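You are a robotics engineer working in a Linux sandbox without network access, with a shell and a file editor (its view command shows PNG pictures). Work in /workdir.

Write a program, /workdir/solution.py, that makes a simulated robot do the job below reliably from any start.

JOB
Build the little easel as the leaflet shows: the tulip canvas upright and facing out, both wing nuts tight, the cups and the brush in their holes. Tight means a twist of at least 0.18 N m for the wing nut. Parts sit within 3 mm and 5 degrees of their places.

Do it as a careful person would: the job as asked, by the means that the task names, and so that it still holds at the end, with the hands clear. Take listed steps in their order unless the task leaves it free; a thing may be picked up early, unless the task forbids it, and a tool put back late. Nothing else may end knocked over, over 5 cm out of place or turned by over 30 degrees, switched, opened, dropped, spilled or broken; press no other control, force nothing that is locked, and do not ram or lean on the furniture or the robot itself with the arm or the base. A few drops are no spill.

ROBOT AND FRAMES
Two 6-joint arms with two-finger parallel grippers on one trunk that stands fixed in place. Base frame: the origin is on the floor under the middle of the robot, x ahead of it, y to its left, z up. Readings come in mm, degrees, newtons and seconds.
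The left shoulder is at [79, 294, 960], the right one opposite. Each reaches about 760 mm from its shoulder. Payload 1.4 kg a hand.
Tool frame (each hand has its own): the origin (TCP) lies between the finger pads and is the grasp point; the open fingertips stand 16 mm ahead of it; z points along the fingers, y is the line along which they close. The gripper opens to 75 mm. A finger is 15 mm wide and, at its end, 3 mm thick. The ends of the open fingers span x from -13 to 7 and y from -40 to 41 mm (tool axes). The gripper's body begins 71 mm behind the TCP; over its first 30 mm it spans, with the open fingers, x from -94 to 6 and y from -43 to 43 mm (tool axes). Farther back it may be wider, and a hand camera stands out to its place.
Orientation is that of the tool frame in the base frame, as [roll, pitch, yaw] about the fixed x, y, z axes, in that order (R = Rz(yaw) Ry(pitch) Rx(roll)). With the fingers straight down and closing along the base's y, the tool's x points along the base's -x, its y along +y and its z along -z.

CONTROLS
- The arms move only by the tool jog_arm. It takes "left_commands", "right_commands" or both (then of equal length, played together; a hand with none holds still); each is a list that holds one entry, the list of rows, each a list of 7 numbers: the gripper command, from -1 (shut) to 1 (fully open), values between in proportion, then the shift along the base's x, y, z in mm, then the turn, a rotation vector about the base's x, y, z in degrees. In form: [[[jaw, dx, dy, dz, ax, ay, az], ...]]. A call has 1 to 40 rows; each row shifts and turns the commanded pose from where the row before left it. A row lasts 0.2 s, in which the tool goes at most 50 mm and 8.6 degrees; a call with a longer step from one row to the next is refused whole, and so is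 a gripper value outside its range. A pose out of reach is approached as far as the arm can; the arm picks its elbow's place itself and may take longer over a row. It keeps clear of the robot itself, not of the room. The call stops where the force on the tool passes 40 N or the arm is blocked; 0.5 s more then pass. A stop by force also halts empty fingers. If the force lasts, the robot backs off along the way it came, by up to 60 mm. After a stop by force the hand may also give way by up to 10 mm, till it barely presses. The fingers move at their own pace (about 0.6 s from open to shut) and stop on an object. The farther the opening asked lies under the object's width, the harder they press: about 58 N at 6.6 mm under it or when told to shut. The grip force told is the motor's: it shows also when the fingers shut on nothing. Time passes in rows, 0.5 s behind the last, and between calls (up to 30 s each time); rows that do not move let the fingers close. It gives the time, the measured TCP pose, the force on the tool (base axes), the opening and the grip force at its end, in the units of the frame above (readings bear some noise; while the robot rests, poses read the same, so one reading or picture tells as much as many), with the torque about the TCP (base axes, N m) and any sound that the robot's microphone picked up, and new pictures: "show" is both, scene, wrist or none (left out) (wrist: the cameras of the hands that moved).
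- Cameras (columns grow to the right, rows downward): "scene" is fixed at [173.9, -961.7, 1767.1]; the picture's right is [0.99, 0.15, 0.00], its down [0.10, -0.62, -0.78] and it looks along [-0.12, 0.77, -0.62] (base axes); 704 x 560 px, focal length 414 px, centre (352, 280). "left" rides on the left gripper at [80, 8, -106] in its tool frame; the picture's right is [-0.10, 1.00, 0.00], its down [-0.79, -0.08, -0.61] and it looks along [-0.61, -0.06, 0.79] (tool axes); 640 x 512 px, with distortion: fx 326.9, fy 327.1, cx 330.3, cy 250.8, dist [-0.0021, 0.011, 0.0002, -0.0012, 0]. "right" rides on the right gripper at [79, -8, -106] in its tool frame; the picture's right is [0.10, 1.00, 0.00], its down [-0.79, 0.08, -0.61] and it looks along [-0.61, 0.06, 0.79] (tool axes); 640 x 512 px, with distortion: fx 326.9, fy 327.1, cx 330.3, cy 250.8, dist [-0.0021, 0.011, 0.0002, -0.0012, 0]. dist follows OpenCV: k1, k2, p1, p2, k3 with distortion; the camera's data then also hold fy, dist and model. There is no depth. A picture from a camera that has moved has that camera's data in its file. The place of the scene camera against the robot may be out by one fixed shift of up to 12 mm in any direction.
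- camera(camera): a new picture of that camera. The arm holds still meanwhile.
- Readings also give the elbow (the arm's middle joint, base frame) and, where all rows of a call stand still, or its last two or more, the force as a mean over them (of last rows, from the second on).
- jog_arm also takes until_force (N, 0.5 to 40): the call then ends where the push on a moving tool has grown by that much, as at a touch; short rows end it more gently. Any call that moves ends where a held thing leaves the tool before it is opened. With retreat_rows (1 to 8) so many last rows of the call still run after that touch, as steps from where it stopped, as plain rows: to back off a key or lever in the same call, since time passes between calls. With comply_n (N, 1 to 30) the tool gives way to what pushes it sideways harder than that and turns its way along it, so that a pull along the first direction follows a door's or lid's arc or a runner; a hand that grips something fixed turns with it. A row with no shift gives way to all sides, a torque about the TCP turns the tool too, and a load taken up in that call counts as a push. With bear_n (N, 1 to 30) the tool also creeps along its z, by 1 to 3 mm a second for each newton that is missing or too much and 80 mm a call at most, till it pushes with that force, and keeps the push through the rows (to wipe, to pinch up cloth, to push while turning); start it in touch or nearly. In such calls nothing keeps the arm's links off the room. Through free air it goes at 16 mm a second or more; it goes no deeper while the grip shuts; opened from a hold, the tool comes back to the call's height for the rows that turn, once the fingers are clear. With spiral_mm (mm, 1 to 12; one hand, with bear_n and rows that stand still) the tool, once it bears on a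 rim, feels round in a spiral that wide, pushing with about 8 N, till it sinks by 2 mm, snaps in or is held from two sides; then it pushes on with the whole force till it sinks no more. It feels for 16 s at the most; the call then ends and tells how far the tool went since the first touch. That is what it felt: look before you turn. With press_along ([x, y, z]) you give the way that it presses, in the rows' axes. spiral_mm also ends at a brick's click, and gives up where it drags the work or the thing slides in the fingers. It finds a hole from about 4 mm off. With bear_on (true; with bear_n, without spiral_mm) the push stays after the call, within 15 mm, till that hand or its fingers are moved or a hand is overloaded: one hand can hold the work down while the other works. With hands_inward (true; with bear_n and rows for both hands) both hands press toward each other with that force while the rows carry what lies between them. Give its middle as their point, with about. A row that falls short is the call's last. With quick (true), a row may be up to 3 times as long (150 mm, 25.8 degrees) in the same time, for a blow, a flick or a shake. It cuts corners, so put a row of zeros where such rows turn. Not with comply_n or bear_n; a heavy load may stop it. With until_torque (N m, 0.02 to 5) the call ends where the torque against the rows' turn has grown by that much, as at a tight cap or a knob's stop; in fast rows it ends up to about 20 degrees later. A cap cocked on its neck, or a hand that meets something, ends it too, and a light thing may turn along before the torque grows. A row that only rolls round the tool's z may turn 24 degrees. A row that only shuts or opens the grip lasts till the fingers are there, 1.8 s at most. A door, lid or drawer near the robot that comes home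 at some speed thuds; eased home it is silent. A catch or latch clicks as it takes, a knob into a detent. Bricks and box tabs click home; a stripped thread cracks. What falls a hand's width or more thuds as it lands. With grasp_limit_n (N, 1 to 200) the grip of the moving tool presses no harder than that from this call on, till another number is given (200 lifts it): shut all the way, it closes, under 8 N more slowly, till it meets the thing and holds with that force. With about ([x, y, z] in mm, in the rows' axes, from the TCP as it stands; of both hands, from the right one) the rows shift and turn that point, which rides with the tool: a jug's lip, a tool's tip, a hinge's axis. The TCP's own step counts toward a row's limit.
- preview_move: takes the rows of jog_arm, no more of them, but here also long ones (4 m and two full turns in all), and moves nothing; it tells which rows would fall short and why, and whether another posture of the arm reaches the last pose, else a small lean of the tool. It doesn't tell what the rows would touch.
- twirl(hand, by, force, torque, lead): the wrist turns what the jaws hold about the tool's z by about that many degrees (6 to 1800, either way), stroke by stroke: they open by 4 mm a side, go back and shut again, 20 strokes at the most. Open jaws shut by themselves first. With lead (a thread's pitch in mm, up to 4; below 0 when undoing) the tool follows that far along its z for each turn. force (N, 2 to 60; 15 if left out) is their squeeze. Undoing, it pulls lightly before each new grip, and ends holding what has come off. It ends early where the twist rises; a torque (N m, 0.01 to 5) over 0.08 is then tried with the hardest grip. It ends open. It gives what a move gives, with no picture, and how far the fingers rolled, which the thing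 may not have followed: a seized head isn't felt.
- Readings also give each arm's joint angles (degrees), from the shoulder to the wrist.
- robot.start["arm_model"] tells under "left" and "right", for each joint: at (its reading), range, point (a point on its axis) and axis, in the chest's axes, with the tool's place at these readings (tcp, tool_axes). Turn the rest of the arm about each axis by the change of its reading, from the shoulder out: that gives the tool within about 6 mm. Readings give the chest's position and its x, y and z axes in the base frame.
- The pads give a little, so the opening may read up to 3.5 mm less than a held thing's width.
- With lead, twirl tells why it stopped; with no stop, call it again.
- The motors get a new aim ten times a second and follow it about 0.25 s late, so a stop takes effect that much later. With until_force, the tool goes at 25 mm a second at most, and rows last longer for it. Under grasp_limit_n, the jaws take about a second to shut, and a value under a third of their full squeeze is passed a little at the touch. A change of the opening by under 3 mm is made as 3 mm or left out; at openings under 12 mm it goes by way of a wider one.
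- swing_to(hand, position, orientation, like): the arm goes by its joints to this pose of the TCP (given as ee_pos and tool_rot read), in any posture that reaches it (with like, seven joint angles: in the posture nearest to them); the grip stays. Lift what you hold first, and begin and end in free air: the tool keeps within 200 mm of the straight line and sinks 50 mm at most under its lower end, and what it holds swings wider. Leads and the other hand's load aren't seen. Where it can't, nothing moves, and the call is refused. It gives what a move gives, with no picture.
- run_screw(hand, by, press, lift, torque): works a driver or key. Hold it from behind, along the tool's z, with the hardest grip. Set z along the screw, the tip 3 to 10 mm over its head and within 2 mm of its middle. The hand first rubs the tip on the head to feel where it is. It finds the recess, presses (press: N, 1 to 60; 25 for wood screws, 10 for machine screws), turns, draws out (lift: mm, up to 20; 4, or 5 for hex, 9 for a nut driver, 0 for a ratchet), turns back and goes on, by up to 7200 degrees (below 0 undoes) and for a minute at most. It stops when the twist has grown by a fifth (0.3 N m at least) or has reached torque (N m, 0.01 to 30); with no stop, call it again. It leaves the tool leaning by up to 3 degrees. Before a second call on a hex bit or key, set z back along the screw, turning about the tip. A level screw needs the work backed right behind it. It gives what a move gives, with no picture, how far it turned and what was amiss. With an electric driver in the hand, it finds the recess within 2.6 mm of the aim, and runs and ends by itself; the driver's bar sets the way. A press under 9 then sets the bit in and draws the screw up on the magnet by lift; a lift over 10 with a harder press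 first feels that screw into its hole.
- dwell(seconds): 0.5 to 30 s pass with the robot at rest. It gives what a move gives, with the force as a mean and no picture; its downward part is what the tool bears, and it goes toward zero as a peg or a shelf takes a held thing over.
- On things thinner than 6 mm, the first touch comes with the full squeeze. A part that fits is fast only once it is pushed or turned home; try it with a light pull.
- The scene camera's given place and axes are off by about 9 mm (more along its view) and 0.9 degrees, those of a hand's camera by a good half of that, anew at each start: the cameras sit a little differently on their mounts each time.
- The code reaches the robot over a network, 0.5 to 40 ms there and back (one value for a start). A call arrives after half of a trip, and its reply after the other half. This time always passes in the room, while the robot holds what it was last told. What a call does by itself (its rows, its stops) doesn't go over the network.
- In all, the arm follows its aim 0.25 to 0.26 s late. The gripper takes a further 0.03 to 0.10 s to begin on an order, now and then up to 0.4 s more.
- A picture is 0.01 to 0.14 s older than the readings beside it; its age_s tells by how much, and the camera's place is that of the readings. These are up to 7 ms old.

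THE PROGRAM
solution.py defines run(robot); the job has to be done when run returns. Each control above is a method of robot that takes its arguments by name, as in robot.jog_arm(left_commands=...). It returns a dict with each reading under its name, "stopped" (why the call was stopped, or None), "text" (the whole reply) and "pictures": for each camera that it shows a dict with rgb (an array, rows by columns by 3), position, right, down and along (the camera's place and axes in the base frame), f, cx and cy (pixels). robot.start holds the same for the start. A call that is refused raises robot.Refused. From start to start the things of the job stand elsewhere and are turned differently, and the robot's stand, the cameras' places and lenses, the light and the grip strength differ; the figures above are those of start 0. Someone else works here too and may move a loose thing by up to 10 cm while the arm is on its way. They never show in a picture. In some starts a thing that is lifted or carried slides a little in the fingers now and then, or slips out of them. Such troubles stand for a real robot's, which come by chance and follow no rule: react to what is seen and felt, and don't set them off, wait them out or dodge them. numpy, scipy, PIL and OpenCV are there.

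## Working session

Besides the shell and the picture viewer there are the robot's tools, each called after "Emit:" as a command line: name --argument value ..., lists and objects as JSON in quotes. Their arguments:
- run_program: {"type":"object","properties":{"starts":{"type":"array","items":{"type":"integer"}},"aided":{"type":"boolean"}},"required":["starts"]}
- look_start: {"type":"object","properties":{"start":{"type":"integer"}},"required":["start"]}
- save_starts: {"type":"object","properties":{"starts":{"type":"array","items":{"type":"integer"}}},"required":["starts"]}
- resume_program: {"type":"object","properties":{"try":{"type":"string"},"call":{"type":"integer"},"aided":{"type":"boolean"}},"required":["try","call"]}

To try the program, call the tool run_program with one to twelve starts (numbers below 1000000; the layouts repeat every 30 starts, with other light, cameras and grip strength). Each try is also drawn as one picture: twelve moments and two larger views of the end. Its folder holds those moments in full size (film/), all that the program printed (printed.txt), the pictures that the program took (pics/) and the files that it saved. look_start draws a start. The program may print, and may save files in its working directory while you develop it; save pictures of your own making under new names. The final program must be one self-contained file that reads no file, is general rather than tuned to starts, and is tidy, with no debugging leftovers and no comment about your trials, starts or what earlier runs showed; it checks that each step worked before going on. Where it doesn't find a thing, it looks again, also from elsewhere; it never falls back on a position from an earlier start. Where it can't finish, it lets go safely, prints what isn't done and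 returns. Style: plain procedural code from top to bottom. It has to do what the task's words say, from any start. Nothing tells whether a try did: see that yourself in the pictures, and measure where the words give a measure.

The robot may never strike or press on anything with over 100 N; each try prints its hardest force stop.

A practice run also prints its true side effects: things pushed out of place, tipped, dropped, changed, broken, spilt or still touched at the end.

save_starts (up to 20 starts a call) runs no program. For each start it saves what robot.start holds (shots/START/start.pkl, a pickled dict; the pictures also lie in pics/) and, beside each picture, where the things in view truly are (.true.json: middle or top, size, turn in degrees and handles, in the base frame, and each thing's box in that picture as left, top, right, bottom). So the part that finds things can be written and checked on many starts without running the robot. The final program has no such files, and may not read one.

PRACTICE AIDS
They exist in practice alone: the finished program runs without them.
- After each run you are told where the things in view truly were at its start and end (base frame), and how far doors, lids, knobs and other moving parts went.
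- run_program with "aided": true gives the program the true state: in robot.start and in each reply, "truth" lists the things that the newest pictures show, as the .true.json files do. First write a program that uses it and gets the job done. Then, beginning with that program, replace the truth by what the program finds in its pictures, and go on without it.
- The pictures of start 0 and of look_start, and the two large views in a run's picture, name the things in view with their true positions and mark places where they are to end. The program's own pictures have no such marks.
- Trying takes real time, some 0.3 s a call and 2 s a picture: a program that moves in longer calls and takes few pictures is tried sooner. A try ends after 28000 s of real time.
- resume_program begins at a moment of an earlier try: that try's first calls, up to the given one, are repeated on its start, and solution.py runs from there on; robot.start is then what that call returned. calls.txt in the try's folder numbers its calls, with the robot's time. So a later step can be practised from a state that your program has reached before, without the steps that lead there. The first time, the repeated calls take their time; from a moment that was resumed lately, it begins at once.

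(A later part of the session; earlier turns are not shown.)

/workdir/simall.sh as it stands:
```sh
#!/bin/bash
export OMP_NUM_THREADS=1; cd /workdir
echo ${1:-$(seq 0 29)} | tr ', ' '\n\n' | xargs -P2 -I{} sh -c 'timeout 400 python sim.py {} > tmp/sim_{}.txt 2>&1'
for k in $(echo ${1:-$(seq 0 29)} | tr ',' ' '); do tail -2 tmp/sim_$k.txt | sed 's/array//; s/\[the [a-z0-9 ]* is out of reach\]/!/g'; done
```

```bash
cd /workdir && cat src/job.py
```

```text
# ---------------------------------------------------------------- sliding the base to where all steps are within reach

RIM = np.array([(x, y, -18) for x in np.linspace(-120, 120, 25) for y in np.linspace(-75, 75, 16) if abs(x) == 120 or abs(y) == 75])


def base_room(poses, thing):
    """How near the base comes to the thing in each of the poses."""
    return room(apply(poses, RIM), np.full(len(RIM), 5.0), boxes_of(thing['model'], thing['pose']))


def room_to_stay(poses, stay):
    """How near the base comes, in each of the poses, to the things that stay where they are; -1 off the table."""
    free = np.min([base_room(poses, S['things'][name]) for name in stay], 0)
    return np.where(on_table(apply(poses, RIM * [0.85, 0.8, 1]), 0).all(1), free, -1)


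def site_cost(site):
    """How awkward the steps are with the base at that site."""
    total = 0
    for step in STEPS[S['done']:]:
        things, kind = scene_at(site, step), step['kind']
        cost = both_hands(place_costs, step, things)[0]
        poses = np.array([thing['pose'] for thing in S['things'].values() if thing['kind'] == kind])
        if kind in STORED and len(poses):
            cost = np.minimum((both_hands(pick_costs, kind, poses, scenery(things))[0] + cost[:, None]).min((0, 2)).max(), cost.min() + 15)
        total += cost.min()
        if np.isinf(total):
            break
        if kind == 'peg':
            beside = [scene_at(site @ shift(x, y), step) for x, y in ((6, 0), (-6, 0), (0, 6), (0, -6))]
            total += 4 * sum(np.isinf(both_hands(pinch_costs, step, scene, 4)[0].min()) for scene in beside)
    return total


def fixtures():
    return [name for name, thing in S['things'].items() if thing['kind'] in HOLDERS + STORED]


def choose_site():
    """Settles on the pose for the base that best weighs easy steps against a long slide."""
    W, stay = S['things']['base']['pose'], fixtures()
    x, y, yaw = np.array(list(itertools.product(range(385, 440, 15), range(-220, 221, 20), range(-110, -69, 10)))).T
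    sites = np.concatenate([[W], shift(x, y, W[2, 3]) @ rz(yaw)])
    cost = norm(gap(W, sites)[:, :2]) / 60 + np.abs(gap(W, sites)[:, 5]) / 40 + (3 + S['done']) * (np.arange(len(sites)) > 0)
    cost += ((sites[:, 0, 3] - 410) / 25) ** 2 + (sites[:, 1, 3] / 150) ** 2 + (wrap(yaw_of(sites) + 90) / 20) ** 2
    cost[1:] += np.where(room_to_stay(sites[1:], stay) > 9, 0, np.inf)
    cost += 3 * np.sum([base_room(sites, thing) < 8 for thing in without('base', *stay).values()], 0)
    cost += sum(6 * (norm(gap(site, sites)) < 12) for site in S['shunned'])
    tried = {}
    while np.isfinite(cost.min()) and np.isfinite(list(tried.values())).sum() < 8 and len(tried) < 40:
        k = cost.argmin()
        tried[k], cost[k] = cost[k] + site_cost(sites[k]), np.inf
        cost += 1.5 * (norm(gap(sites[k], sites)) < 25)
    log('sites', *['%s %.0f: %.1f' % (sites[k][:2, 3].round(), yaw_of(sites[k]), tried[k]) for k in tried])
    for k in sorted(tried, key=tried.get)[:4]:
        tried[k] += 3 * sum(np.isinf(site_cost(sites[k] @ shift(x, y))) for x, y in ((4, 4), (-4, -4), (4, -4), (-4, 4)) if k > 0)
        if tried[k] == min(tried.values()):
            break
    if np.isinf(min(tried.values(), default=np.inf)):
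        raise Trouble('there is no room to build the easel')
    S['site'] = sites[min(tried, key=tried.get)]
    return True


def slides(start, site, count=600):
    """Ways to slide the base to the site, each turning it mostly at one place, and their lengths."""
    chance, way = np.random.default_rng(0), gap(start, site)
    paths, lengths = [], []
    for k in range(count):
        turn = way[5] - 360 * np.sign(way[5]) * (abs(way[5]) > 120 and k % 2)
        via = way[:2] * chance.uniform() + chance.normal(0, 60, 2) * chance.uniform() * (k > 1)
        first, second = np.sort(chance.uniform(-0.7, 1.7, 2).clip(0, 1))
        keys = np.array([(0, 0, 0), (*via, turn * first), (*via, turn * second), (*way[:2], turn)])
        gone = np.concatenate([[0], np.cumsum(norm(np.diff(keys, axis=0) * [1, 1, 2]) + 1e-6)])
        paths.append(nudged(start, np.column_stack([np.interp(np.linspace(0, gone[-1], 31), gone, key) for key in keys.T])))
        lengths.append(gone[-1])
    return np.array(paths), np.array(lengths)


def holds(path, things):
    """The moves, each with one grip, that take the base along the path; None if a stretch is out of reach."""
    cost, T = both_hands(pick_costs, 'base', path, scenery(things))
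    cost, moves, first = cost + grip_costs('base', boxes_of(S['things']['base']['model'], np.eye(4))[1:]), [], 0
    while first < len(path) - 1:
        worst = np.maximum.accumulate(cost[:, first:], 1)
        gain = np.arange(worst.shape[1])[:, None] * 6.0 / len(path) - worst - 50 * (np.arange(worst.shape[1]) == 0)[:, None]
        gain[:, -1] += 2
        side, count, grip = np.unravel_index(gain.argmax(), gain.shape)
        if count == 0:
            return None
        moves.append(dict(name='base', hand=list(SIDE)[side], grip=KINDS['base']['grips'][grip], T=T[side, first, grip], askew=0.0,
                          path=path[first:first + count + 1], cost=2 + worst[side, count, grip]))
        first += count
    return moves


def plan_slide(stay):
    """The path for the base, the parts that lie in its way, and the first move along it."""
    W = S['things']['base']['pose']
    paths, lengths = slides(W, S['site'])
    poses, loose = paths.reshape(-1, 4, 4), list(without('base', *stay))
    free = room_to_stay(poses, stay).reshape(len(paths), -1)
    free = (free - np.minimum(free[:, :1] - 7, 0) * np.linspace(1, 0, free.shape[1])).min(1)
    near = np.array([base_room(poses, S['things'][name]).reshape(len(paths), -1) for name in loose])
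    hit = (near < np.minimum(near[:, :, :1] - 2, 10)).any(2).T
    cost = np.where(free > 4, lengths / 100 + 20 / np.maximum(free, 1) + 3 * hit.sum(1), np.inf)
    plans = []
    for k in np.argsort(cost)[:40]:
        if np.isinf(cost[k]) or len(plans) > 3:
            break
        blockers = [name for name, touched in zip(loose, hit[k]) if touched]
        moves = holds(paths[k], without('base', *blockers))
        plans += [(cost[k] + sum(move['cost'] for move in moves), paths[k], blockers, moves)] if moves else []
    if not plans:
        raise Trouble('the base cannot be slid to a place within reach')
    cost, path, blockers, moves = min(plans, key=lambda plan: plan[0])
    log('slide plan', cost, path[[0, 15, -1], :2, 3].ravel(), blockers, [(move['hand'], len(move['path']), round(move['cost'], 1)) for move in moves])
    return path, blockers, moves[0]


def slide(move):
    """Grips the wall between the cup holes and slides the base along the move's path."""
    hand = move['hand']
    grasp(move)
    held = S['held']
    poses = move['path'] @ inv(held['pose'])
    poses = frame(np.linspace(1, 0, len(poses))[:, None] * gap(poses[0], tool(hand))[:3]) @ poses
    drive(hand, poses[1:], 3.5 * unit(np.diff(poses[:, :3, 3], axis=0)), PAD[:3, 3], (12, 4))
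    settle(hand, poses[-1], PAD[:3, 3], 3, most=40)
    relax(hand)
    pose = tool(hand) @ held['pose']
    log('slid', gap(move['path'][-1], pose))
    S['held'], S['things']['base'] = None, easel(shift(*pose[:2, 3], move['path'][0, 2, 3]) @ rz(yaw_of(pose)))
    set_grip(hand, wide('base'))
    retreat(hand)
    if not follow_base([look(hand)], 20):
        S['doubts'].add('base')


def carry_out(move):
    """Makes a planned move of a part from one place on the table to another."""
    log('=== MOVE', move['name'], move['hand'], move['cost'], move['askew'], move['spot'][:2, 3] if 'spot' in move else move.get('path', [None])[-1])
    if np.isinf(move['cost']):
        raise Trouble('the ' + move['name'] + ' is out of reach')
    if 'motion' in move:
        return push(move)
    pick(move)
    put_down(move['hand'], move['spot'])
    if move['askew']:
        S['doubts'].add(move['name'])


def at_site():
    way = gap(S['things']['base']['pose'], S['site'])
    return norm(way[:2]) < 9 and abs(way[5]) < 4


def place_base():
    """Clears the way for the base and slides it on towards its site. True once it is there."""
    stay = fixtures()
    while not at_site():
        path, blockers, first = plan_slide(stay)
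        if not blockers:
            slide(first)
            return False
        swept = [box for pose in path[::2] for box in boxes_of(BASE, pose)]
        swept += [(T, low - 8, high + 8) for T, low, high in swept]
        for name in blockers:
            move = any_move([name], None, swept)
            if np.isfinite(move['cost']):
                carry_out(move)
                return False
        stay += blockers
    if np.isinf(site_cost(S['things']['base']['pose'])):
        S['shunned'].append(S['site'])
        return not choose_site()
    S['home'] = S['things']['base']['pose']
    return True


def tidy_up():
    """Moves one part that would be out of reach once the easel has grown. True if there is none."""
    for name, thing in without('base').items():
        kind = thing['kind']
        if kind not in HOLDERS + STORED:
            then = scene_at(S['site'], last_step(kind))
            now, later = (both_hands(pick_costs, kind, thing['pose'][None], scenery(dict(then, base=base)))[0] + own_costs(kind)
                          for base in (S['things']['base'], then['base']))
            behind = norm(apply(inv(S['site']) @ thing['pose'], thing['model']['points'])[:, :2] - [0, 150]).min() < 200
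            if later.min() > now.min() + 2 or np.isinf(later.min()) and behind:
                move = any_move([name], None)
                if np.isfinite(move['cost']):
                    carry_out(move)
                    return False
    return True


def learn_site():
    """Looks at the base from several sides, so that the arms are best known where they will work."""
    S['marks'].append(S['things']['base']['pose'])
    for hand in SIDE:
        park(OTHER[hand])
        study_base(hand, 3)
    S['site'] = S['things']['base']['pose']
    return True


# ---------------------------------------------------------------- the job

def build(step):
    """Makes the next move for this step."""
    S['site'] = S['things']['base']['pose']
    names = [name for name, thing in S['things'].items() if step['kind'] in thing['kind']]
    move = any_move(names, step)
    if 'goal' not in move or np.isinf(move['cost']):
        return carry_out(move)
    log('=== FIT', move['name'], move['hand'], move['cost'])
    pick(move)
    before = S['failed']
    S['failed'] = before + [move, dict(move, T=S['site'] @ move['goal'] @ move['grip']['pose'])]
    hands = bring(step, move['goal'])
    checkpoint(goal=move['goal'], hands=hands)
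    S['held']['fitting'] = True
    insert(step, move['goal'], hands)
    S['failed'] = before
    release(step, move['goal'])


def release(step, goal):
    """Lets go of the part in the easel, and notes it as still to be checked."""
    hand = S['held']['hand']
    seat = frame(step['out'] * height_of(step, goal) * (step['kind'] in ('peg', 'nut'))) @ goal
    relax(hand)
    held = let_go(hand)
    S['things'][held['name']] = dict(new_thing(held['kind'], S['things']['base']['pose'] @ seat), seat=seat, by=hand)
    S['unchecked'] = held['name']
    retreat(hand)


def in_the_way(name, step):
    """The part that leaves the hands no room to press the peg home, or None."""
    near = [None] + [other for distance, other in neighbours([S['things'][name]['pose'][:3, 3]], name)]
    return next((other for k, other in enumerate(near) if np.isfinite(both_hands(pinch_costs, step, without(*near[:k + 1]))[0].min())), None)


def check(step):
    """Counts the step as done if its part is seen in its place; else the part has to be sought."""
    name, before = S['unchecked'], S['things']['base']['pose']
    if S['riding']:
        S['things'][name], S['riding'] = dict(S['riding'], pose=before @ S['riding']['seat']), None
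        S['things']['base'] = easel(before)
    blocker = step['kind'] == 'peg' and in_the_way(name, step)
    if blocker:
        return carry_out(any_move([blocker], None))
    there = screw_down(name, step) if step['kind'] == 'nut' else is_there(name, step)
    log_truth(name)
    if there and step['kind'] == 'peg' and not pinch_home(name, step):
        raise Trouble('the ' + name + ' would not go home')
    if not there:
        hunt('base')
        if norm(gap(before, S['things']['base']['pose'])) > 7:
            raise Trouble('the easel has been moved')
    S['unchecked'] = None
    if not there:
        S['doubts'].add(name)
        raise Trouble('the ' + name + ' did not stay in its place')
    del S['things'][name]
    S.update(done=S['done'] + 1, failed=[])
    S['things']['base'] = easel(S['things']['base']['pose'])


def free_hands():
    """Puts down what a hand still holds and draws both hands back from the work."""
    held = S['held']
    if held and held.pop('fitting', False):
        hand, step = held['hand'], STEPS[S['done']]
        S['goal'][hand], W = tool(hand), S['things']['base']['pose']
        goal = min(step['goal'] @ KINDS[held['kind']]['same'], key=lambda goal: norm(gap(W @ goal, tool(hand) @ held['pose'])[3:]))
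        glide(hand, frame(W[:3, :3] @ step['out'] * max(step['lead'] + 12 - height_of(step, goal), 0)) @ tool(hand), 4)
        if held['kind'] == 'peg' and height_of(step, goal) < step['lead'] + 2:
            release(step, goal)
    if S['held'] and held['kind'] == 'base':
        S['things']['base'] = easel(tool(held['hand']) @ let_go(held['hand'])['pose'])
        S['doubts'].add('base')
    elif S['held']:
        park(OTHER[held['hand']])
        put_down(held['hand'], held['source'])
    for hand in SIDE:
        if tool(hand)[2, 3] < TABLE + 230:
            S['lag'][hand] = np.zeros(6)
            retreat(hand, 30)
    S['upset'] = False


def has_strayed():
    """True if the easel has been pushed far from its site, or to where a step can't be done."""
    W = S['things']['base']['pose']
    away = norm(gap(S['home'], W) * [1, 1, 0, 0, 0, 2])
    return away > 35 or away > 2 and np.isinf(site_cost(W))


def prepare_anew():
    """Has the site settled again; a part that is still to be checked counts as one with the easel meanwhile."""
    S['prepared'] = 0
    if S['unchecked'] in S['things']:
        S['riding'] = S['things'].pop(S['unchecked'])
        S['things']['base'] = easel(S['things']['base']['pose'])


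PREPARATIONS = (choose_site, place_base, learn_site, tidy_up)


def work_on(troubled):
    """Does the one thing that is due next."""
    if S['upset']:
        free_hands()
    elif S['doubts']:
        hunt(min(S['doubts']))
    elif S['prepared'] > 1 and (troubled or not S['unchecked']) and has_strayed():
        prepare_anew()
    elif S['prepared'] < len(PREPARATIONS):
        S['prepared'] += PREPARATIONS[S['prepared']]()
    elif S['unchecked']:
        check(STEPS[S['done']])
    else:
        build(STEPS[S['done']])


def finish_step():
    """Works till one more step is done, and sorts out whatever goes wrong on the way."""
    done, troubles = S['done'], []
    while S['done'] == done:
        try:
            checkpoint()
            work_on(any(troubles))
            troubles.append(None)
        except (Trouble, S['robot'].Refused, ValueError) as trouble:
            log('TROUBLE', trouble, '' if isinstance(trouble, Trouble) else __import__('traceback').format_exc())
            S['upset'] = True
            troubles.append(Trouble(trouble))
        if len(troubles) > 70 or sum(map(bool, troubles)) > 9:
            raise next(filter(None, troubles[::-1]), Trouble('the parts keep getting in each other\'s way'))


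def run(robot):
    begin(robot)
    try:
        survey()
        while S['done'] < len(STEPS):
            finish_step()
        print('The easel is built.')
    except Trouble as trouble:
        print('Stopped because', trouble, '- still to be fitted:', ', '.join(step['kind'] for step in STEPS[S['done']:]))
        with contextlib.suppress(Trouble):
            free_hands()
    for hand in SIDE:
        with contextlib.suppress(Trouble):
            park(hand)
    log_end()
```

```bash
cd /workdir && export OMP_NUM_THREADS=1 && (./simall.sh 5,10,17,28,11,23,27,0,26,18,8,20 > tmp/simall_046.txt 2>&1 &) ; sed -n 1,420p src/work.py
```

```text
# ---------------------------------------------------------------- going places

def load_of(hand):
    held = S['held']
    if held is None or held['hand'] != hand:
        return None
    balls = fill(held['model'])
    return np.column_stack([apply(held['pose'], balls[:, :3]), balls[:, 3]])


def travel(hand, T, width=None):
    """Takes the tool to T on a way that is free of all that is known, the slower the less room there is."""
    if hand in S['adrift']:
        anchor(hand)
    load, start, boxes = load_of(hand), angles(hand), obstacles(hand)
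    path = route(hand, start, solve_arm(hand, T)[0], width or opening(hand), boxes, load)
    if path is None:
        raise Trouble('no free way for the ' + hand + ' arm')
    q = finely([start] + path, 7)
    free = minimum_filter1d(clearance(hand, q, width or opening(hand), boxes, load), 13)
    rows = np.cumsum(1 / np.clip(free / 4, 2.5, 10)).astype(int)
    S['goal'][hand], S['lag'][hand] = T, np.zeros(6)
    aims = in_rows(hand, beyond(hand, q[np.diff(rows, append=-1) != 0]), (42, 7.5) if load is None else (30, 6))
    if len(aims) > 1:
        aims = np.concatenate([aims[:-1], between(aims[-2], aims[-1], 6)[[2, 4, 5]]])
    if not send(hand, aims, width) or hand not in S['adrift'] and norm(gap(tool(hand), T)[:3]) > 16:
        log('stopped off', gap(T, tool(hand)))
        anchor(hand)
        S['goal'][hand] = tool(hand)
        raise Trouble('the ' + hand + ' arm was stopped on its way')
    if hand in S['adrift']:
        anchor(hand)
        S['goal'][hand] = tool(hand)


def posture(hand, x, y, z, yaw, pitch):
    """A tool pose given for the left hand, mirrored for the right one."""
    return shift(x, SIDE[hand] * y, z) @ rz(SIDE[hand] * yaw) @ ry(-pitch) @ frame(R=DOWN)


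def park(hand):
    T = posture(hand, 250, 480, 1000, 30, 10)
    if norm(gap(tool(hand), T)[:3]) > 30:
        travel(hand, T, 75)


def effort(hand, poses, width, boxes, least=2.0):
    """How awkward it is to pass through poses (stations, candidates, 4, 4); infinite where it can't be done."""
    q, slack = solve_arm(hand, poses)
    slack = slack.min(0)
    cost = np.full(len(slack), np.inf)
    for some in np.array_split(np.nonzero(slack > 3)[0], len(slack) // 3000 + 1):
        if len(some):
            free, bulk = np.reshape(clearances(hand, q[:, some].reshape(-1, 6), width, boxes), (2, len(q), -1)).min(1).clip(1)
            cost[some] = np.where(free > least, 8 / (slack[some] - 1) + 5 / free + 20 / (bulk + 6) - 0.43, np.inf)
    return cost


# ---------------------------------------------------------------- looking closely

def firmness(pose, shifts, turns):
    """A prior in a model's own frame, from spreads along and about the axes that its pose is given in."""
    R = np.kron(np.eye(2), pose[:3, :3])
    return R.T @ np.diag(1 / np.square([*shifts, *turns])) @ R


def in_front(view, name):
    """The other things, as they might hide this one in the view."""
    others = [(thing['model'], inv(view['pose']) @ thing['pose']) for key, thing in S['things'].items() if key != name]
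    held, other = S['held'], OTHER[view['hand']]
    if held:
        others.append((held['model'], inv(view['pose']) @ tool(held['hand']) @ held['pose']))
    return others + [(PLATFORM, inv(view['pose'])), (bulky(round(opening(other)), other), inv(view['pose']) @ tool(other))]


def sight(view, name, reach=0, slack=4.0):
    """Fits a thing that rests on the table to the view, near where it was last seen."""
    thing, others = S['things'][name], in_front(view, name)
    prior = inv(view['pose']) @ thing['pose']
    start = best_shift(view, thing['model'], prior, reach, others) if reach else prior
    hold = firmness(thing['pose'], (slack, slack, 1.0), (0.3, 0.3, slack))
    result = fit(view, thing['model'], start, hold, others, (6, 4, 2.5, 1.5, 1, 0.8) if reach else (2.5, 1.5, 1, 0.8), prior)
    result['pose'] = view['pose'] @ result['C']
    log_fit(view, name, thing['model'], result, others, gap(thing['pose'], result['pose']))
    return result


def lookouts(hand, point, distance, boxes, count=500):
    """Tool poses, in free air and within reach, from which the hand's camera sees the point."""
    chance = S['chance']
    heading = np.degrees(np.arctan2(point[1] - 300 * SIDE[hand], point[0] - 60))
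    turn = rz(heading + chance.uniform(-110, 110, count)) @ ry(chance.uniform(-60, 20, count)) @ rx(chance.uniform(-30, 30, count))
    poses = frame(point) @ turn @ frame(R=DOWN) @ shift(0.37 * distance - 80, 0, 106 - 0.93 * distance)
    return poses[np.isfinite(effort(hand, poses[None], 75, boxes, 25)) & (poses[:, 2, 3] > TABLE + 80)]


def look_at(hand, name, distance):
    """A view of the thing from about that distance, from where most of it is in sight."""
    thing = S['things'][name]
    poses = lookouts(hand, thing['pose'][:3, 3], distance, obstacles(hand))[:8]
    views = [dict(S['blank'][hand], pose=T @ S['mount'][hand]) for T in poses]
    shown = [len(contour(view, thing['model'], inv(view['pose']) @ thing['pose'], in_front(view, name))[0]) for view in views]
    if shown:
        travel(hand, poses[np.argmax(shown)], 75)
    return look(hand)


def study_base(hand, count):
    """Looks at the base from postures unlike those before, which teaches the arm's errors."""
    for _ in range(count):
        poses = lookouts(hand, S['things']['base']['pose'][:3, 3], 250, obstacles(hand))
        if len(poses) == 0:
            return
        before = np.array([np.zeros(6)] + [s['q'] for s in S['sights'] if s['hand'] == hand])
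        travel(hand, poses[norm(solve_arm(hand, poses)[0][:, None] - before).min(1).argmax()], 75)
        view = look(hand)
        result = fit(view, BASE, best_shift(view, BASE, inv(view['pose']) @ S['marks'][-1], 25), [15, 15, 15, 4, 4, 4],
                     in_front(view, 'base'), (6, 4, 2.5, 1.5, 1, 0.8))
        log_fit(view, 'study', BASE, result, (), gap(S['marks'][-1], view['pose'] @ result['C']))
        if result['support'] > 0.75 and result['count'] > 100:
            note_sight(view, result, len(S['marks']) - 1)
            calibrate()
            S['things']['base']['pose'] = S['marks'][-1]
        elif result['support'] < 0.5 and result['count'] > 100:
            S['doubts'].add('base')
            raise Trouble('the base is not where it was')


# ---------------------------------------------------------------- choosing a grip

def grip_poses(kind):
    return np.array([grip['pose'] for grip in KINDS[kind]['grips']])


def wide(kind, askew=0.0):
    """The opening with which the fingers come down on a part, when turned askew to it by so many degrees."""
    a, width = np.radians(abs(askew)), KINDS[kind]['grips'][0]['width']
    return width + 16 + 150 * a if kind == 'canvas' else (width + 24 * np.sin(a)) / np.cos(a) + 16 - 8 * (a > 0)


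def way_up(kind, T, askew):
    """The shift from the grip to where the tool hovers; a canvas that has been tilted in its slot comes out aslant."""
    return 30 * unit(UP - T[..., :3, 1] * T[..., 2:3, 1]) if kind == 'canvas' and askew else HOVER * UP


def both_hands(function, *arguments):
    return [np.array(part) for part in zip(*[function(hand, *arguments) for hand in SIDE])]


def distrust(hand, T):
    """The extra cost of tool poses like those that have failed in this step."""
    return sum(3 * np.exp(-norm((T - move['T']) * [3, 3, 3, 0.02]).sum(-1)) for move in S['failed'] if move['hand'] == hand)


def pick_costs(hand, kind, poses, boxes, askew=0.0):
    """For each pose of a part and each grip: the least cost of taking it so, and the tool's pose for that.

    A part that is gripped askew turns into line as the fingers shut: the canvas tilts in its slot, all else turns on the table.
    """
    G, same = grip_poses(kind), KINDS[kind]['same']
    T = poses[:, None, None] @ same[:, None] @ G
    pivots = frame(apply(T, PAD[:3, 3])) if kind != 'canvas' else poses[:, None, None] @ shift(z=6.5) @ ry(90)
    T = pivots @ rz(askew) @ inv(pivots) @ T
    cost = np.full(T.shape[:3], np.inf)
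    some = (T[..., 2, 2] < -0.3) & (np.abs(T[..., 2, 1]) < 0.22) & (wide(kind, askew) <= 75)
    lifts = frame(np.array([0, 0.45, 1])[:, None, None] * way_up(kind, T[some], askew))
    cost[some] = effort(hand, lifts @ T[some], wide(kind, askew), boxes)
    if kind == 'washer':
        cost[some] += effort(hand, T[some][None], 20, boxes, 1.5) / 2 + 10 * (apply(T[some], (0, 0, 16))[:, 2] < TABLE + 1.5)
    cost += distrust(hand, T)
    best = cost.argmin(1)
    index = np.arange(len(poses))[:, None], best, np.arange(len(G))
    return cost[index], T[index]


def place_costs(hand, step, things):
    """For each grip: the least cost of putting the part in its place with it, and the part's goal in the base for that."""
    kind = step['kind']
    G, width = grip_poses(kind), KINDS[kind]['grips'][0]['width']
    goals = step['goal'] @ (spins(rz, 15) if kind == 'nut' else KINDS[kind]['same'])
    stations = [frame(step['out'] * height) for height in np.linspace(5 * (kind in ('washer', 'nut')), step['lead'], 4)]
    stations += [frame(step['hover'])]
    T = (things['base']['pose'] @ np.array(stations))[:, None, None] @ goals[:, None] @ G
    boxes = scenery(things) + [(np.eye(4), np.array(ROBOT[0][0]) - 15, np.array(ROBOT[0][1]) + 15)]
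    cost = effort(hand, T.reshape(len(stations), -1, 4, 4), min(width + 8, 75), boxes, 1.2).reshape(T.shape[1:3]) + distrust(hand, T[0])
    after = both_hands(pinch_costs if kind == 'peg' else wrench_costs, step, things, 4)[0].min() / 2 if kind in ('peg', 'nut') else 0
    return cost.min(0) + own_costs(kind) + after, goals[cost.argmin(0)]


def grip_costs(kind, boxes):
    """The grips' own costs; infinite for those in which the hand would meet these boxes of the part."""
    balls = np.vstack([hand_balls(round(wide(kind))), [87, 0, -115, 24]])
    free = room(apply(grip_poses(kind), balls[:, :3]), balls[:, 3], boxes)
    return np.array([grip['cost'] for grip in KINDS[kind]['grips']]) + np.where(free > 2, 0, np.inf)


@functools.lru_cache(20)
def own_costs(kind):
    return grip_costs(kind, boxes_of(KINDS[kind]['model'], np.eye(4)))


@functools.lru_cache(20)
def built(count):
    """The easel after so many steps."""
    return joined((BASE, np.eye(4)), *[(KINDS[step['kind']]['model'], step['goal']) for step in STEPS[:count]])


def easel(pose):
    """The base with all that has been fitted to it; it is recognised by its own edges alone."""
    return {'kind': 'base', 'model': dict(BASE, solids=built(S['done'] + bool(S['riding']))['solids']), 'pose': pose}


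def scene_at(site, step):
    """The easel at the site as it will be before the step, with all that will still be in its holder then."""
    count = [other is step for other in STEPS].index(True)
    gone = [other['kind'] for other in STEPS[:count + 1]]
    things = {name: thing for name, thing in S['things'].items() if thing['kind'] in HOLDERS + STORED and thing['kind'] not in gone}
    return dict(things, base={'model': built(count), 'pose': site})


def last_step(kind):
    return [step for step in STEPS if step['kind'] in kind][-1]


def free_spots(kind, boxes, count=160):
    """Poses in which such a part could rest on the table with room about it."""
    model = KINDS[kind]['model']
    balls, chance = fill(model, 30), np.random.default_rng(S['done'] + len(S['failed']))
    x, y, yaw = chance.uniform([240, -560, 0], [520, 560, 360], (4000, 3)).T
    poses = shift(x, y, TABLE) @ rz(yaw) @ centred(model, KINDS[kind]['rest'])
    centres = apply(poses, balls[:, :3])
    free = room(centres, balls[:, 3], boxes, 35) * on_table(centres, 35).all(1)
    order = np.argsort(-free, kind='stable')[:count]
    return poses[order[free[order] > 5]]


def next_move(name, step, things, keep_off=()):
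    """The cheapest next move of the part among these things: into the easel, or to a spot from which it gets there.

    Without a step the part is only put by for later, clear of the boxes keep_off.
    """
    kind, pose, boxes = S['things'][name]['kind'], S['things'][name]['pose'][None], scenery(things)

    def move(cost, T, askew=0.0, **target):
        side, grip = np.unravel_index(cost.argmin(), cost.shape)
        return dict(name=name, cost=cost.min(), hand=list(SIDE)[side], grip=KINDS[kind]['grips'][grip], T=T[side, 0, grip], askew=askew,
                    **{key: value[side, grip] for key, value in target.items()})

    take, T = both_hands(pick_costs, kind, pose, boxes)
    finish, goals, tipped = take[:, 0] + np.inf, T[:, 0], kind == 'tipped cup'
    if not tipped:
        finish, goals = both_hands(place_costs, step or last_step(kind), things if step else scene_at(S['site'], last_step(kind)))
    moves = [move(take[:, 0] + finish + (0 if step else np.inf), T, goal=goals)]
    if moves[0]['cost'] < 5 or np.isinf(finish).all() and not tipped:
        return moves[0]
    later = boxes + boxes_of(built(len(STEPS)), S['site'])
    pegs_due = any(other['kind'] == 'peg' for other in STEPS[S['done']:])
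    taken = later + list(keep_off) + [(inv(S['site']), *box) for box in ELBOW_ROOM[:1 + pegs_due]]
    spots = np.concatenate([free_spots(way, taken) for way in [kind, 'cup'][:1 + tipped]])
    if len(spots) == 0:
        return moves[0]
    at_spot, tools = both_hands(pick_costs, kind, spots, later)
    for _ in range(3):
        to_go = np.where(tipped & (spots[:, 2, 2] > 0.9), 0, (at_spot + finish[:, None]).min((0, 2)))
        onward = at_spot + own_costs(kind) + to_go[:, None] + (8 if kind in STORED else 3)
        finish = np.minimum(finish, onward.min(1))
    spot = np.take_along_axis(tools, onward.argmin(1)[:, None, :, None, None], 1)[:, 0] @ inv(grip_poses(kind))
    moves.append(move(take[:, 0] + onward.min(1), T, spot=spot))
    for askew in np.outer(KINDS[kind].get('askew', (8, 16, 25, 35)), (1, -1)).ravel():
        if min(m['cost'] for m in moves) > 9 + abs(askew) / 8 + 5 * (kind in STORED):
            take, T = both_hands(pick_costs, kind, pose, boxes, askew)
            extra = abs(askew) / 2 if kind == 'canvas' else 2 + abs(askew) / 8
            moves.append(move(take[:, 0] + onward.min(1) + extra, T, askew, spot=spot))
    return min(moves, key=lambda m: m['cost'])


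def neighbours(points, *but):
    """The parts that can be put aside, each after its distance from the points, the nearest first."""
    return sorted((norm(apply(thing['pose'], thing['model']['points'])[:, None] - points).min(), name)
                  for name, thing in without(*but).items() if thing['kind'] not in ('base', 'washer', 'brush') + HOLDERS)


def plan_move(name, step, keep_off=(), waiting=()):
    """The part's next move or, if other parts are in its way, the next move of one of these."""
    move, things = next_move(name, step, without(name), keep_off), S['things']
    if move['cost'] < 20 or len(waiting) > 1:
        return move
    near = [things[name]['pose'][:3, 3]] + [apply(S['site'], spot) for spot in ((0, -110, 0), (-170, 30, 0), (170, 30, 0)) if step]
    blockers = [other for distance, other in neighbours(near, name, *waiting)[:6]]
    easier = next_move(name, step, without(name, *blockers), keep_off)
    if not easier['cost'] + 12 < move['cost']:
        return move
    for other in blockers[::-1]:
        fewer = [blocker for blocker in blockers if blocker != other]
        trial = next_move(name, step, without(name, *fewer), keep_off) if fewer else move
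        if trial['cost'] < easier['cost'] + 8:
            blockers, easier = fewer, trial
    keep_off = list(keep_off) + arm_boxes(easier['hand'], solve_arm(easier['hand'], easier['T'])[0])
    firsts = [plan_move(other, None, keep_off, (*waiting, name)) for other in blockers]
    moves = [dict(first, cost=first['cost'] + easier['cost'] + 8 * (len(blockers) - 1)) for first in firsts]
    return min(moves + [move], key=lambda option: option['cost'])


def fingers_behind(hand, point, ahead, top, count):
    """Poses in which the shut fingers, just over the table, would first touch a part up to that high at the point, and how high."""
    balls, heading = hand_balls(0), np.degrees(np.arctan2(point[1] - 300 * SIDE[hand], point[0] - 60))
    yaw, pitch, roll, top = np.random.default_rng(len(S['failed'])).uniform([-140, -64, -62, 5], [140, 40, 62, top + 5], (count, 4)).T
    turns = rz(heading + yaw) @ ry(pitch) @ rx(roll) @ frame(R=DOWN)
    at = apply(turns, balls[:, :3])
    height = at[..., 2] - (at[..., 2] - balls[:, 3]).min(1, keepdims=True) + 1.5
    first = np.arange(count), np.where(height < top[:, None], at @ ahead + balls[:, 3], -np.inf).argmax(1)
    return frame(point * [1, 1, 0] + (TABLE + height[first])[:, None] * UP - at[first] - balls[first[1], 3:] * ahead) @ turns, height[first]


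def pushes(kind, pose, boxes, tries):
    """The pushes that a part can be given, square to a side: at the middle they shift it, near one end they turn it about the other."""
    model, found = KINDS[kind]['model'], []
    middle, own = apply(pose, KINDS[kind]['middle']) * [1, 1, 0] + (TABLE + 4) * UP, boxes_of(model, pose)
    balls, size = fill(model, 12), np.ptp(bounds(model))
    centres, gone = apply(pose, balls[:, :3]), np.arange(0, min(1.3 * size + 10, 110), 18)
    for turn, end in itertools.product(range(0, 360, 90 if size > 60 else 30), (0, -1, 1)):
        ahead, across = rz(yaw_of(pose @ inv(KINDS[kind]['rest'])) + turn)[:3, :2].T
        length = np.ptp(centres @ across)
        if end and length < 60:
            continue
        ray = middle + 0.3 * end * length * across - np.arange(150.0)[:, None] * ahead
        start = ray[np.nonzero(room(ray[:, None], np.zeros(1), own) < 6)[0].max()]
        pivot = middle - (0.45 * end * length or 1e5) * across
        motions = frame(pivot) @ rz(-np.degrees(gone / ((start - pivot) @ across))) @ frame(-pivot)
        free = room(apply(motions, centres), balls[:, 3], boxes)
        count = np.cumprod((free > np.minimum(free[0] - 1 + gone / 6, 5)) & on_table(apply(motions, centres), -20).all(1)).sum()
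        path = apply(motions, start) - start + 6 * ahead
        far = norm(np.abs(apply(motions, middle)[:, :2]) - [60, 300]).clip(480)
        toil = 3 + gone / 60 + (far - far[0]).clip(0) / 3
        for hand in list(SIDE) * int(count > 1):
            T, height = fingers_behind(hand, start, ahead, centres[:, 2].max() + 5 - TABLE, tries)
            up = 12 * UP - 20 * T[:, :3, 2]
            cost = effort(hand, frame([up, 0 * up]) @ T, 0, boxes, 4) + height / 8
            cost[cost < np.inf] += effort(hand, (frame([up, up / 2, 0 * up]) @ T)[:, cost < np.inf], 0, own, 2.5) / 4
            some, worst = np.argsort(cost)[:40], 0
            for k in range(1, count):
                worst = np.maximum(worst, effort(hand, (frame(path[k]) @ T[some])[None], 0, boxes, 4))
                best = (cost[some] + worst).argmin()
                found.append(dict(cost=cost[some[best]] + worst[best] + toil[k], hand=hand, T=T[some[best]], askew=0.0,
                                  up=up[some[best]], path=path[:k + 1], motion=motions[k], pose=motions[k] @ pose))
    return [push for push in found if np.isfinite(push['cost'])]


def plan_push(name):
    """The first of up to three pushes that bring a part to where it can be gripped, or None."""
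    kind, boxes = S['things'][name]['kind'], scenery(without(name))
    plans = [dict(name=name, pose=S['things'][name]['pose'], cost=0)]
    for depth in range(3):
        plans = [{**push, **plan, 'pose': push['pose'], 'cost': plan['cost'] + push['cost']}
                 for plan in plans for push in pushes(kind, plan['pose'], boxes, max(24000 // len(plans) ** 2, 700))]
        if not plans:
            break
        poses = np.array([plan['pose'] for plan in plans])
        cost = np.min([(both_hands(pick_costs, kind, poses, boxes, askew)[0] + own_costs(kind)).min((0, 2)) + abs(askew) / 5
                       for askew in (0, -16, 16)], 0) * 2 + [plan['cost'] for plan in plans]
        if np.isfinite(cost.min()):
            return plans[cost.argmin()]
        plans = [plans[k] for k in np.random.default_rng(0).permutation(len(plans))[:20]]
    return None


def make_room(name, keep_off):
    """The move of a neighbour that leaves no room for a push, or None."""
    points = apply(S['things'][name]['pose'], S['things'][name]['model']['points'])
    keep_off = list(keep_off) + [(np.eye(4), points.min(0) - 130, points.max(0) + 130)]
    moves = (next_move(other, None, without(other), keep_off) for distance, other in neighbours(points, name) if distance < 130)
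    return next((move for move in moves if np.isfinite(move['cost'])), None)


def any_move(names, step, keep_off=()):
    """The cheapest next move of one of these parts; failing that, a push for a part that is hard to grip where it lies."""
    move = min((plan_move(name, step, keep_off) for name in names), key=lambda move: move['cost'])
    for name in dict.fromkeys([*names, move['name']]) if move['cost'] > 40 else ():
        kind, pose = S['things'][name]['kind'], S['things'][name]['pose']
        take = both_hands(pick_costs, kind, pose[None], scenery(without(name)))[0] + own_costs(kind)
        if kind not in STORED + ('cup',) and take.min() > 8:
            first = plan_push(name) or np.isinf(move['cost']) and make_room(name, keep_off)
            if first:
                return first
    return move


HOLDERS = ('rack', 'stand', 'leaflet')
STORED = ('canvas', 'washer', 'brush')
# What the hands need free round the easel: before it, and at its sides till the pegs are in.
ELBOW_ROOM = np.array([[(-130, -230, 12), (130, 0, 200)], [(-215, -70, -8), (215, 130, 200)]])
HOVER = 45.0


# ---------------------------------------------------------------- taking and putting

def retreat(hand, distance=HOVER):
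    """Draws the open hand straight back to where it has most room."""
    T, boxes = tool(hand), obstacles(hand)
    ways = unit([UP, UP - T[:3, 2], -T[:3, 2], -T[:3, 2] * [1, 1, 0.2]])
    q, slack = solve_arm(hand, frame(ways * np.linspace(0.15, 1, 6)[:, None, None] * distance) @ T)
    free = clearance(hand, q.reshape(-1, 6), opening(hand), boxes).reshape(6, -1)
    score = np.minimum(free.min(0), 3) * 10 + free[-1] + 10 * np.minimum(slack.min(0), 0)
    S['goal'][hand] = T
    glide(hand, frame(ways[score.argmax()] * distance) @ T, 8)


def close_look(move, up, width):
    """Hovers over the part, and gives the move's tool pose anew for where the part is seen to be."""
    hand, name, thing = move['hand'], move['name'], S['things'][move['name']]
    park(OTHER[hand])
    roomy = clearance(hand, solve_arm(hand, frame([0.7 * up, up]) @ move['T'])[0], 75, obstacles(hand)).min() > 8
    S['failed'].append(move)
    travel(hand, frame(up) @ move['T'], 75 if roomy else width)
    result = sight(tinted(look(hand)), name, 21)
    if result['count'] < 25:
        result = sight(tinted(look_at(hand, name, 170)), name, 21)
        travel(hand, frame(up) @ move['T'], width)
```

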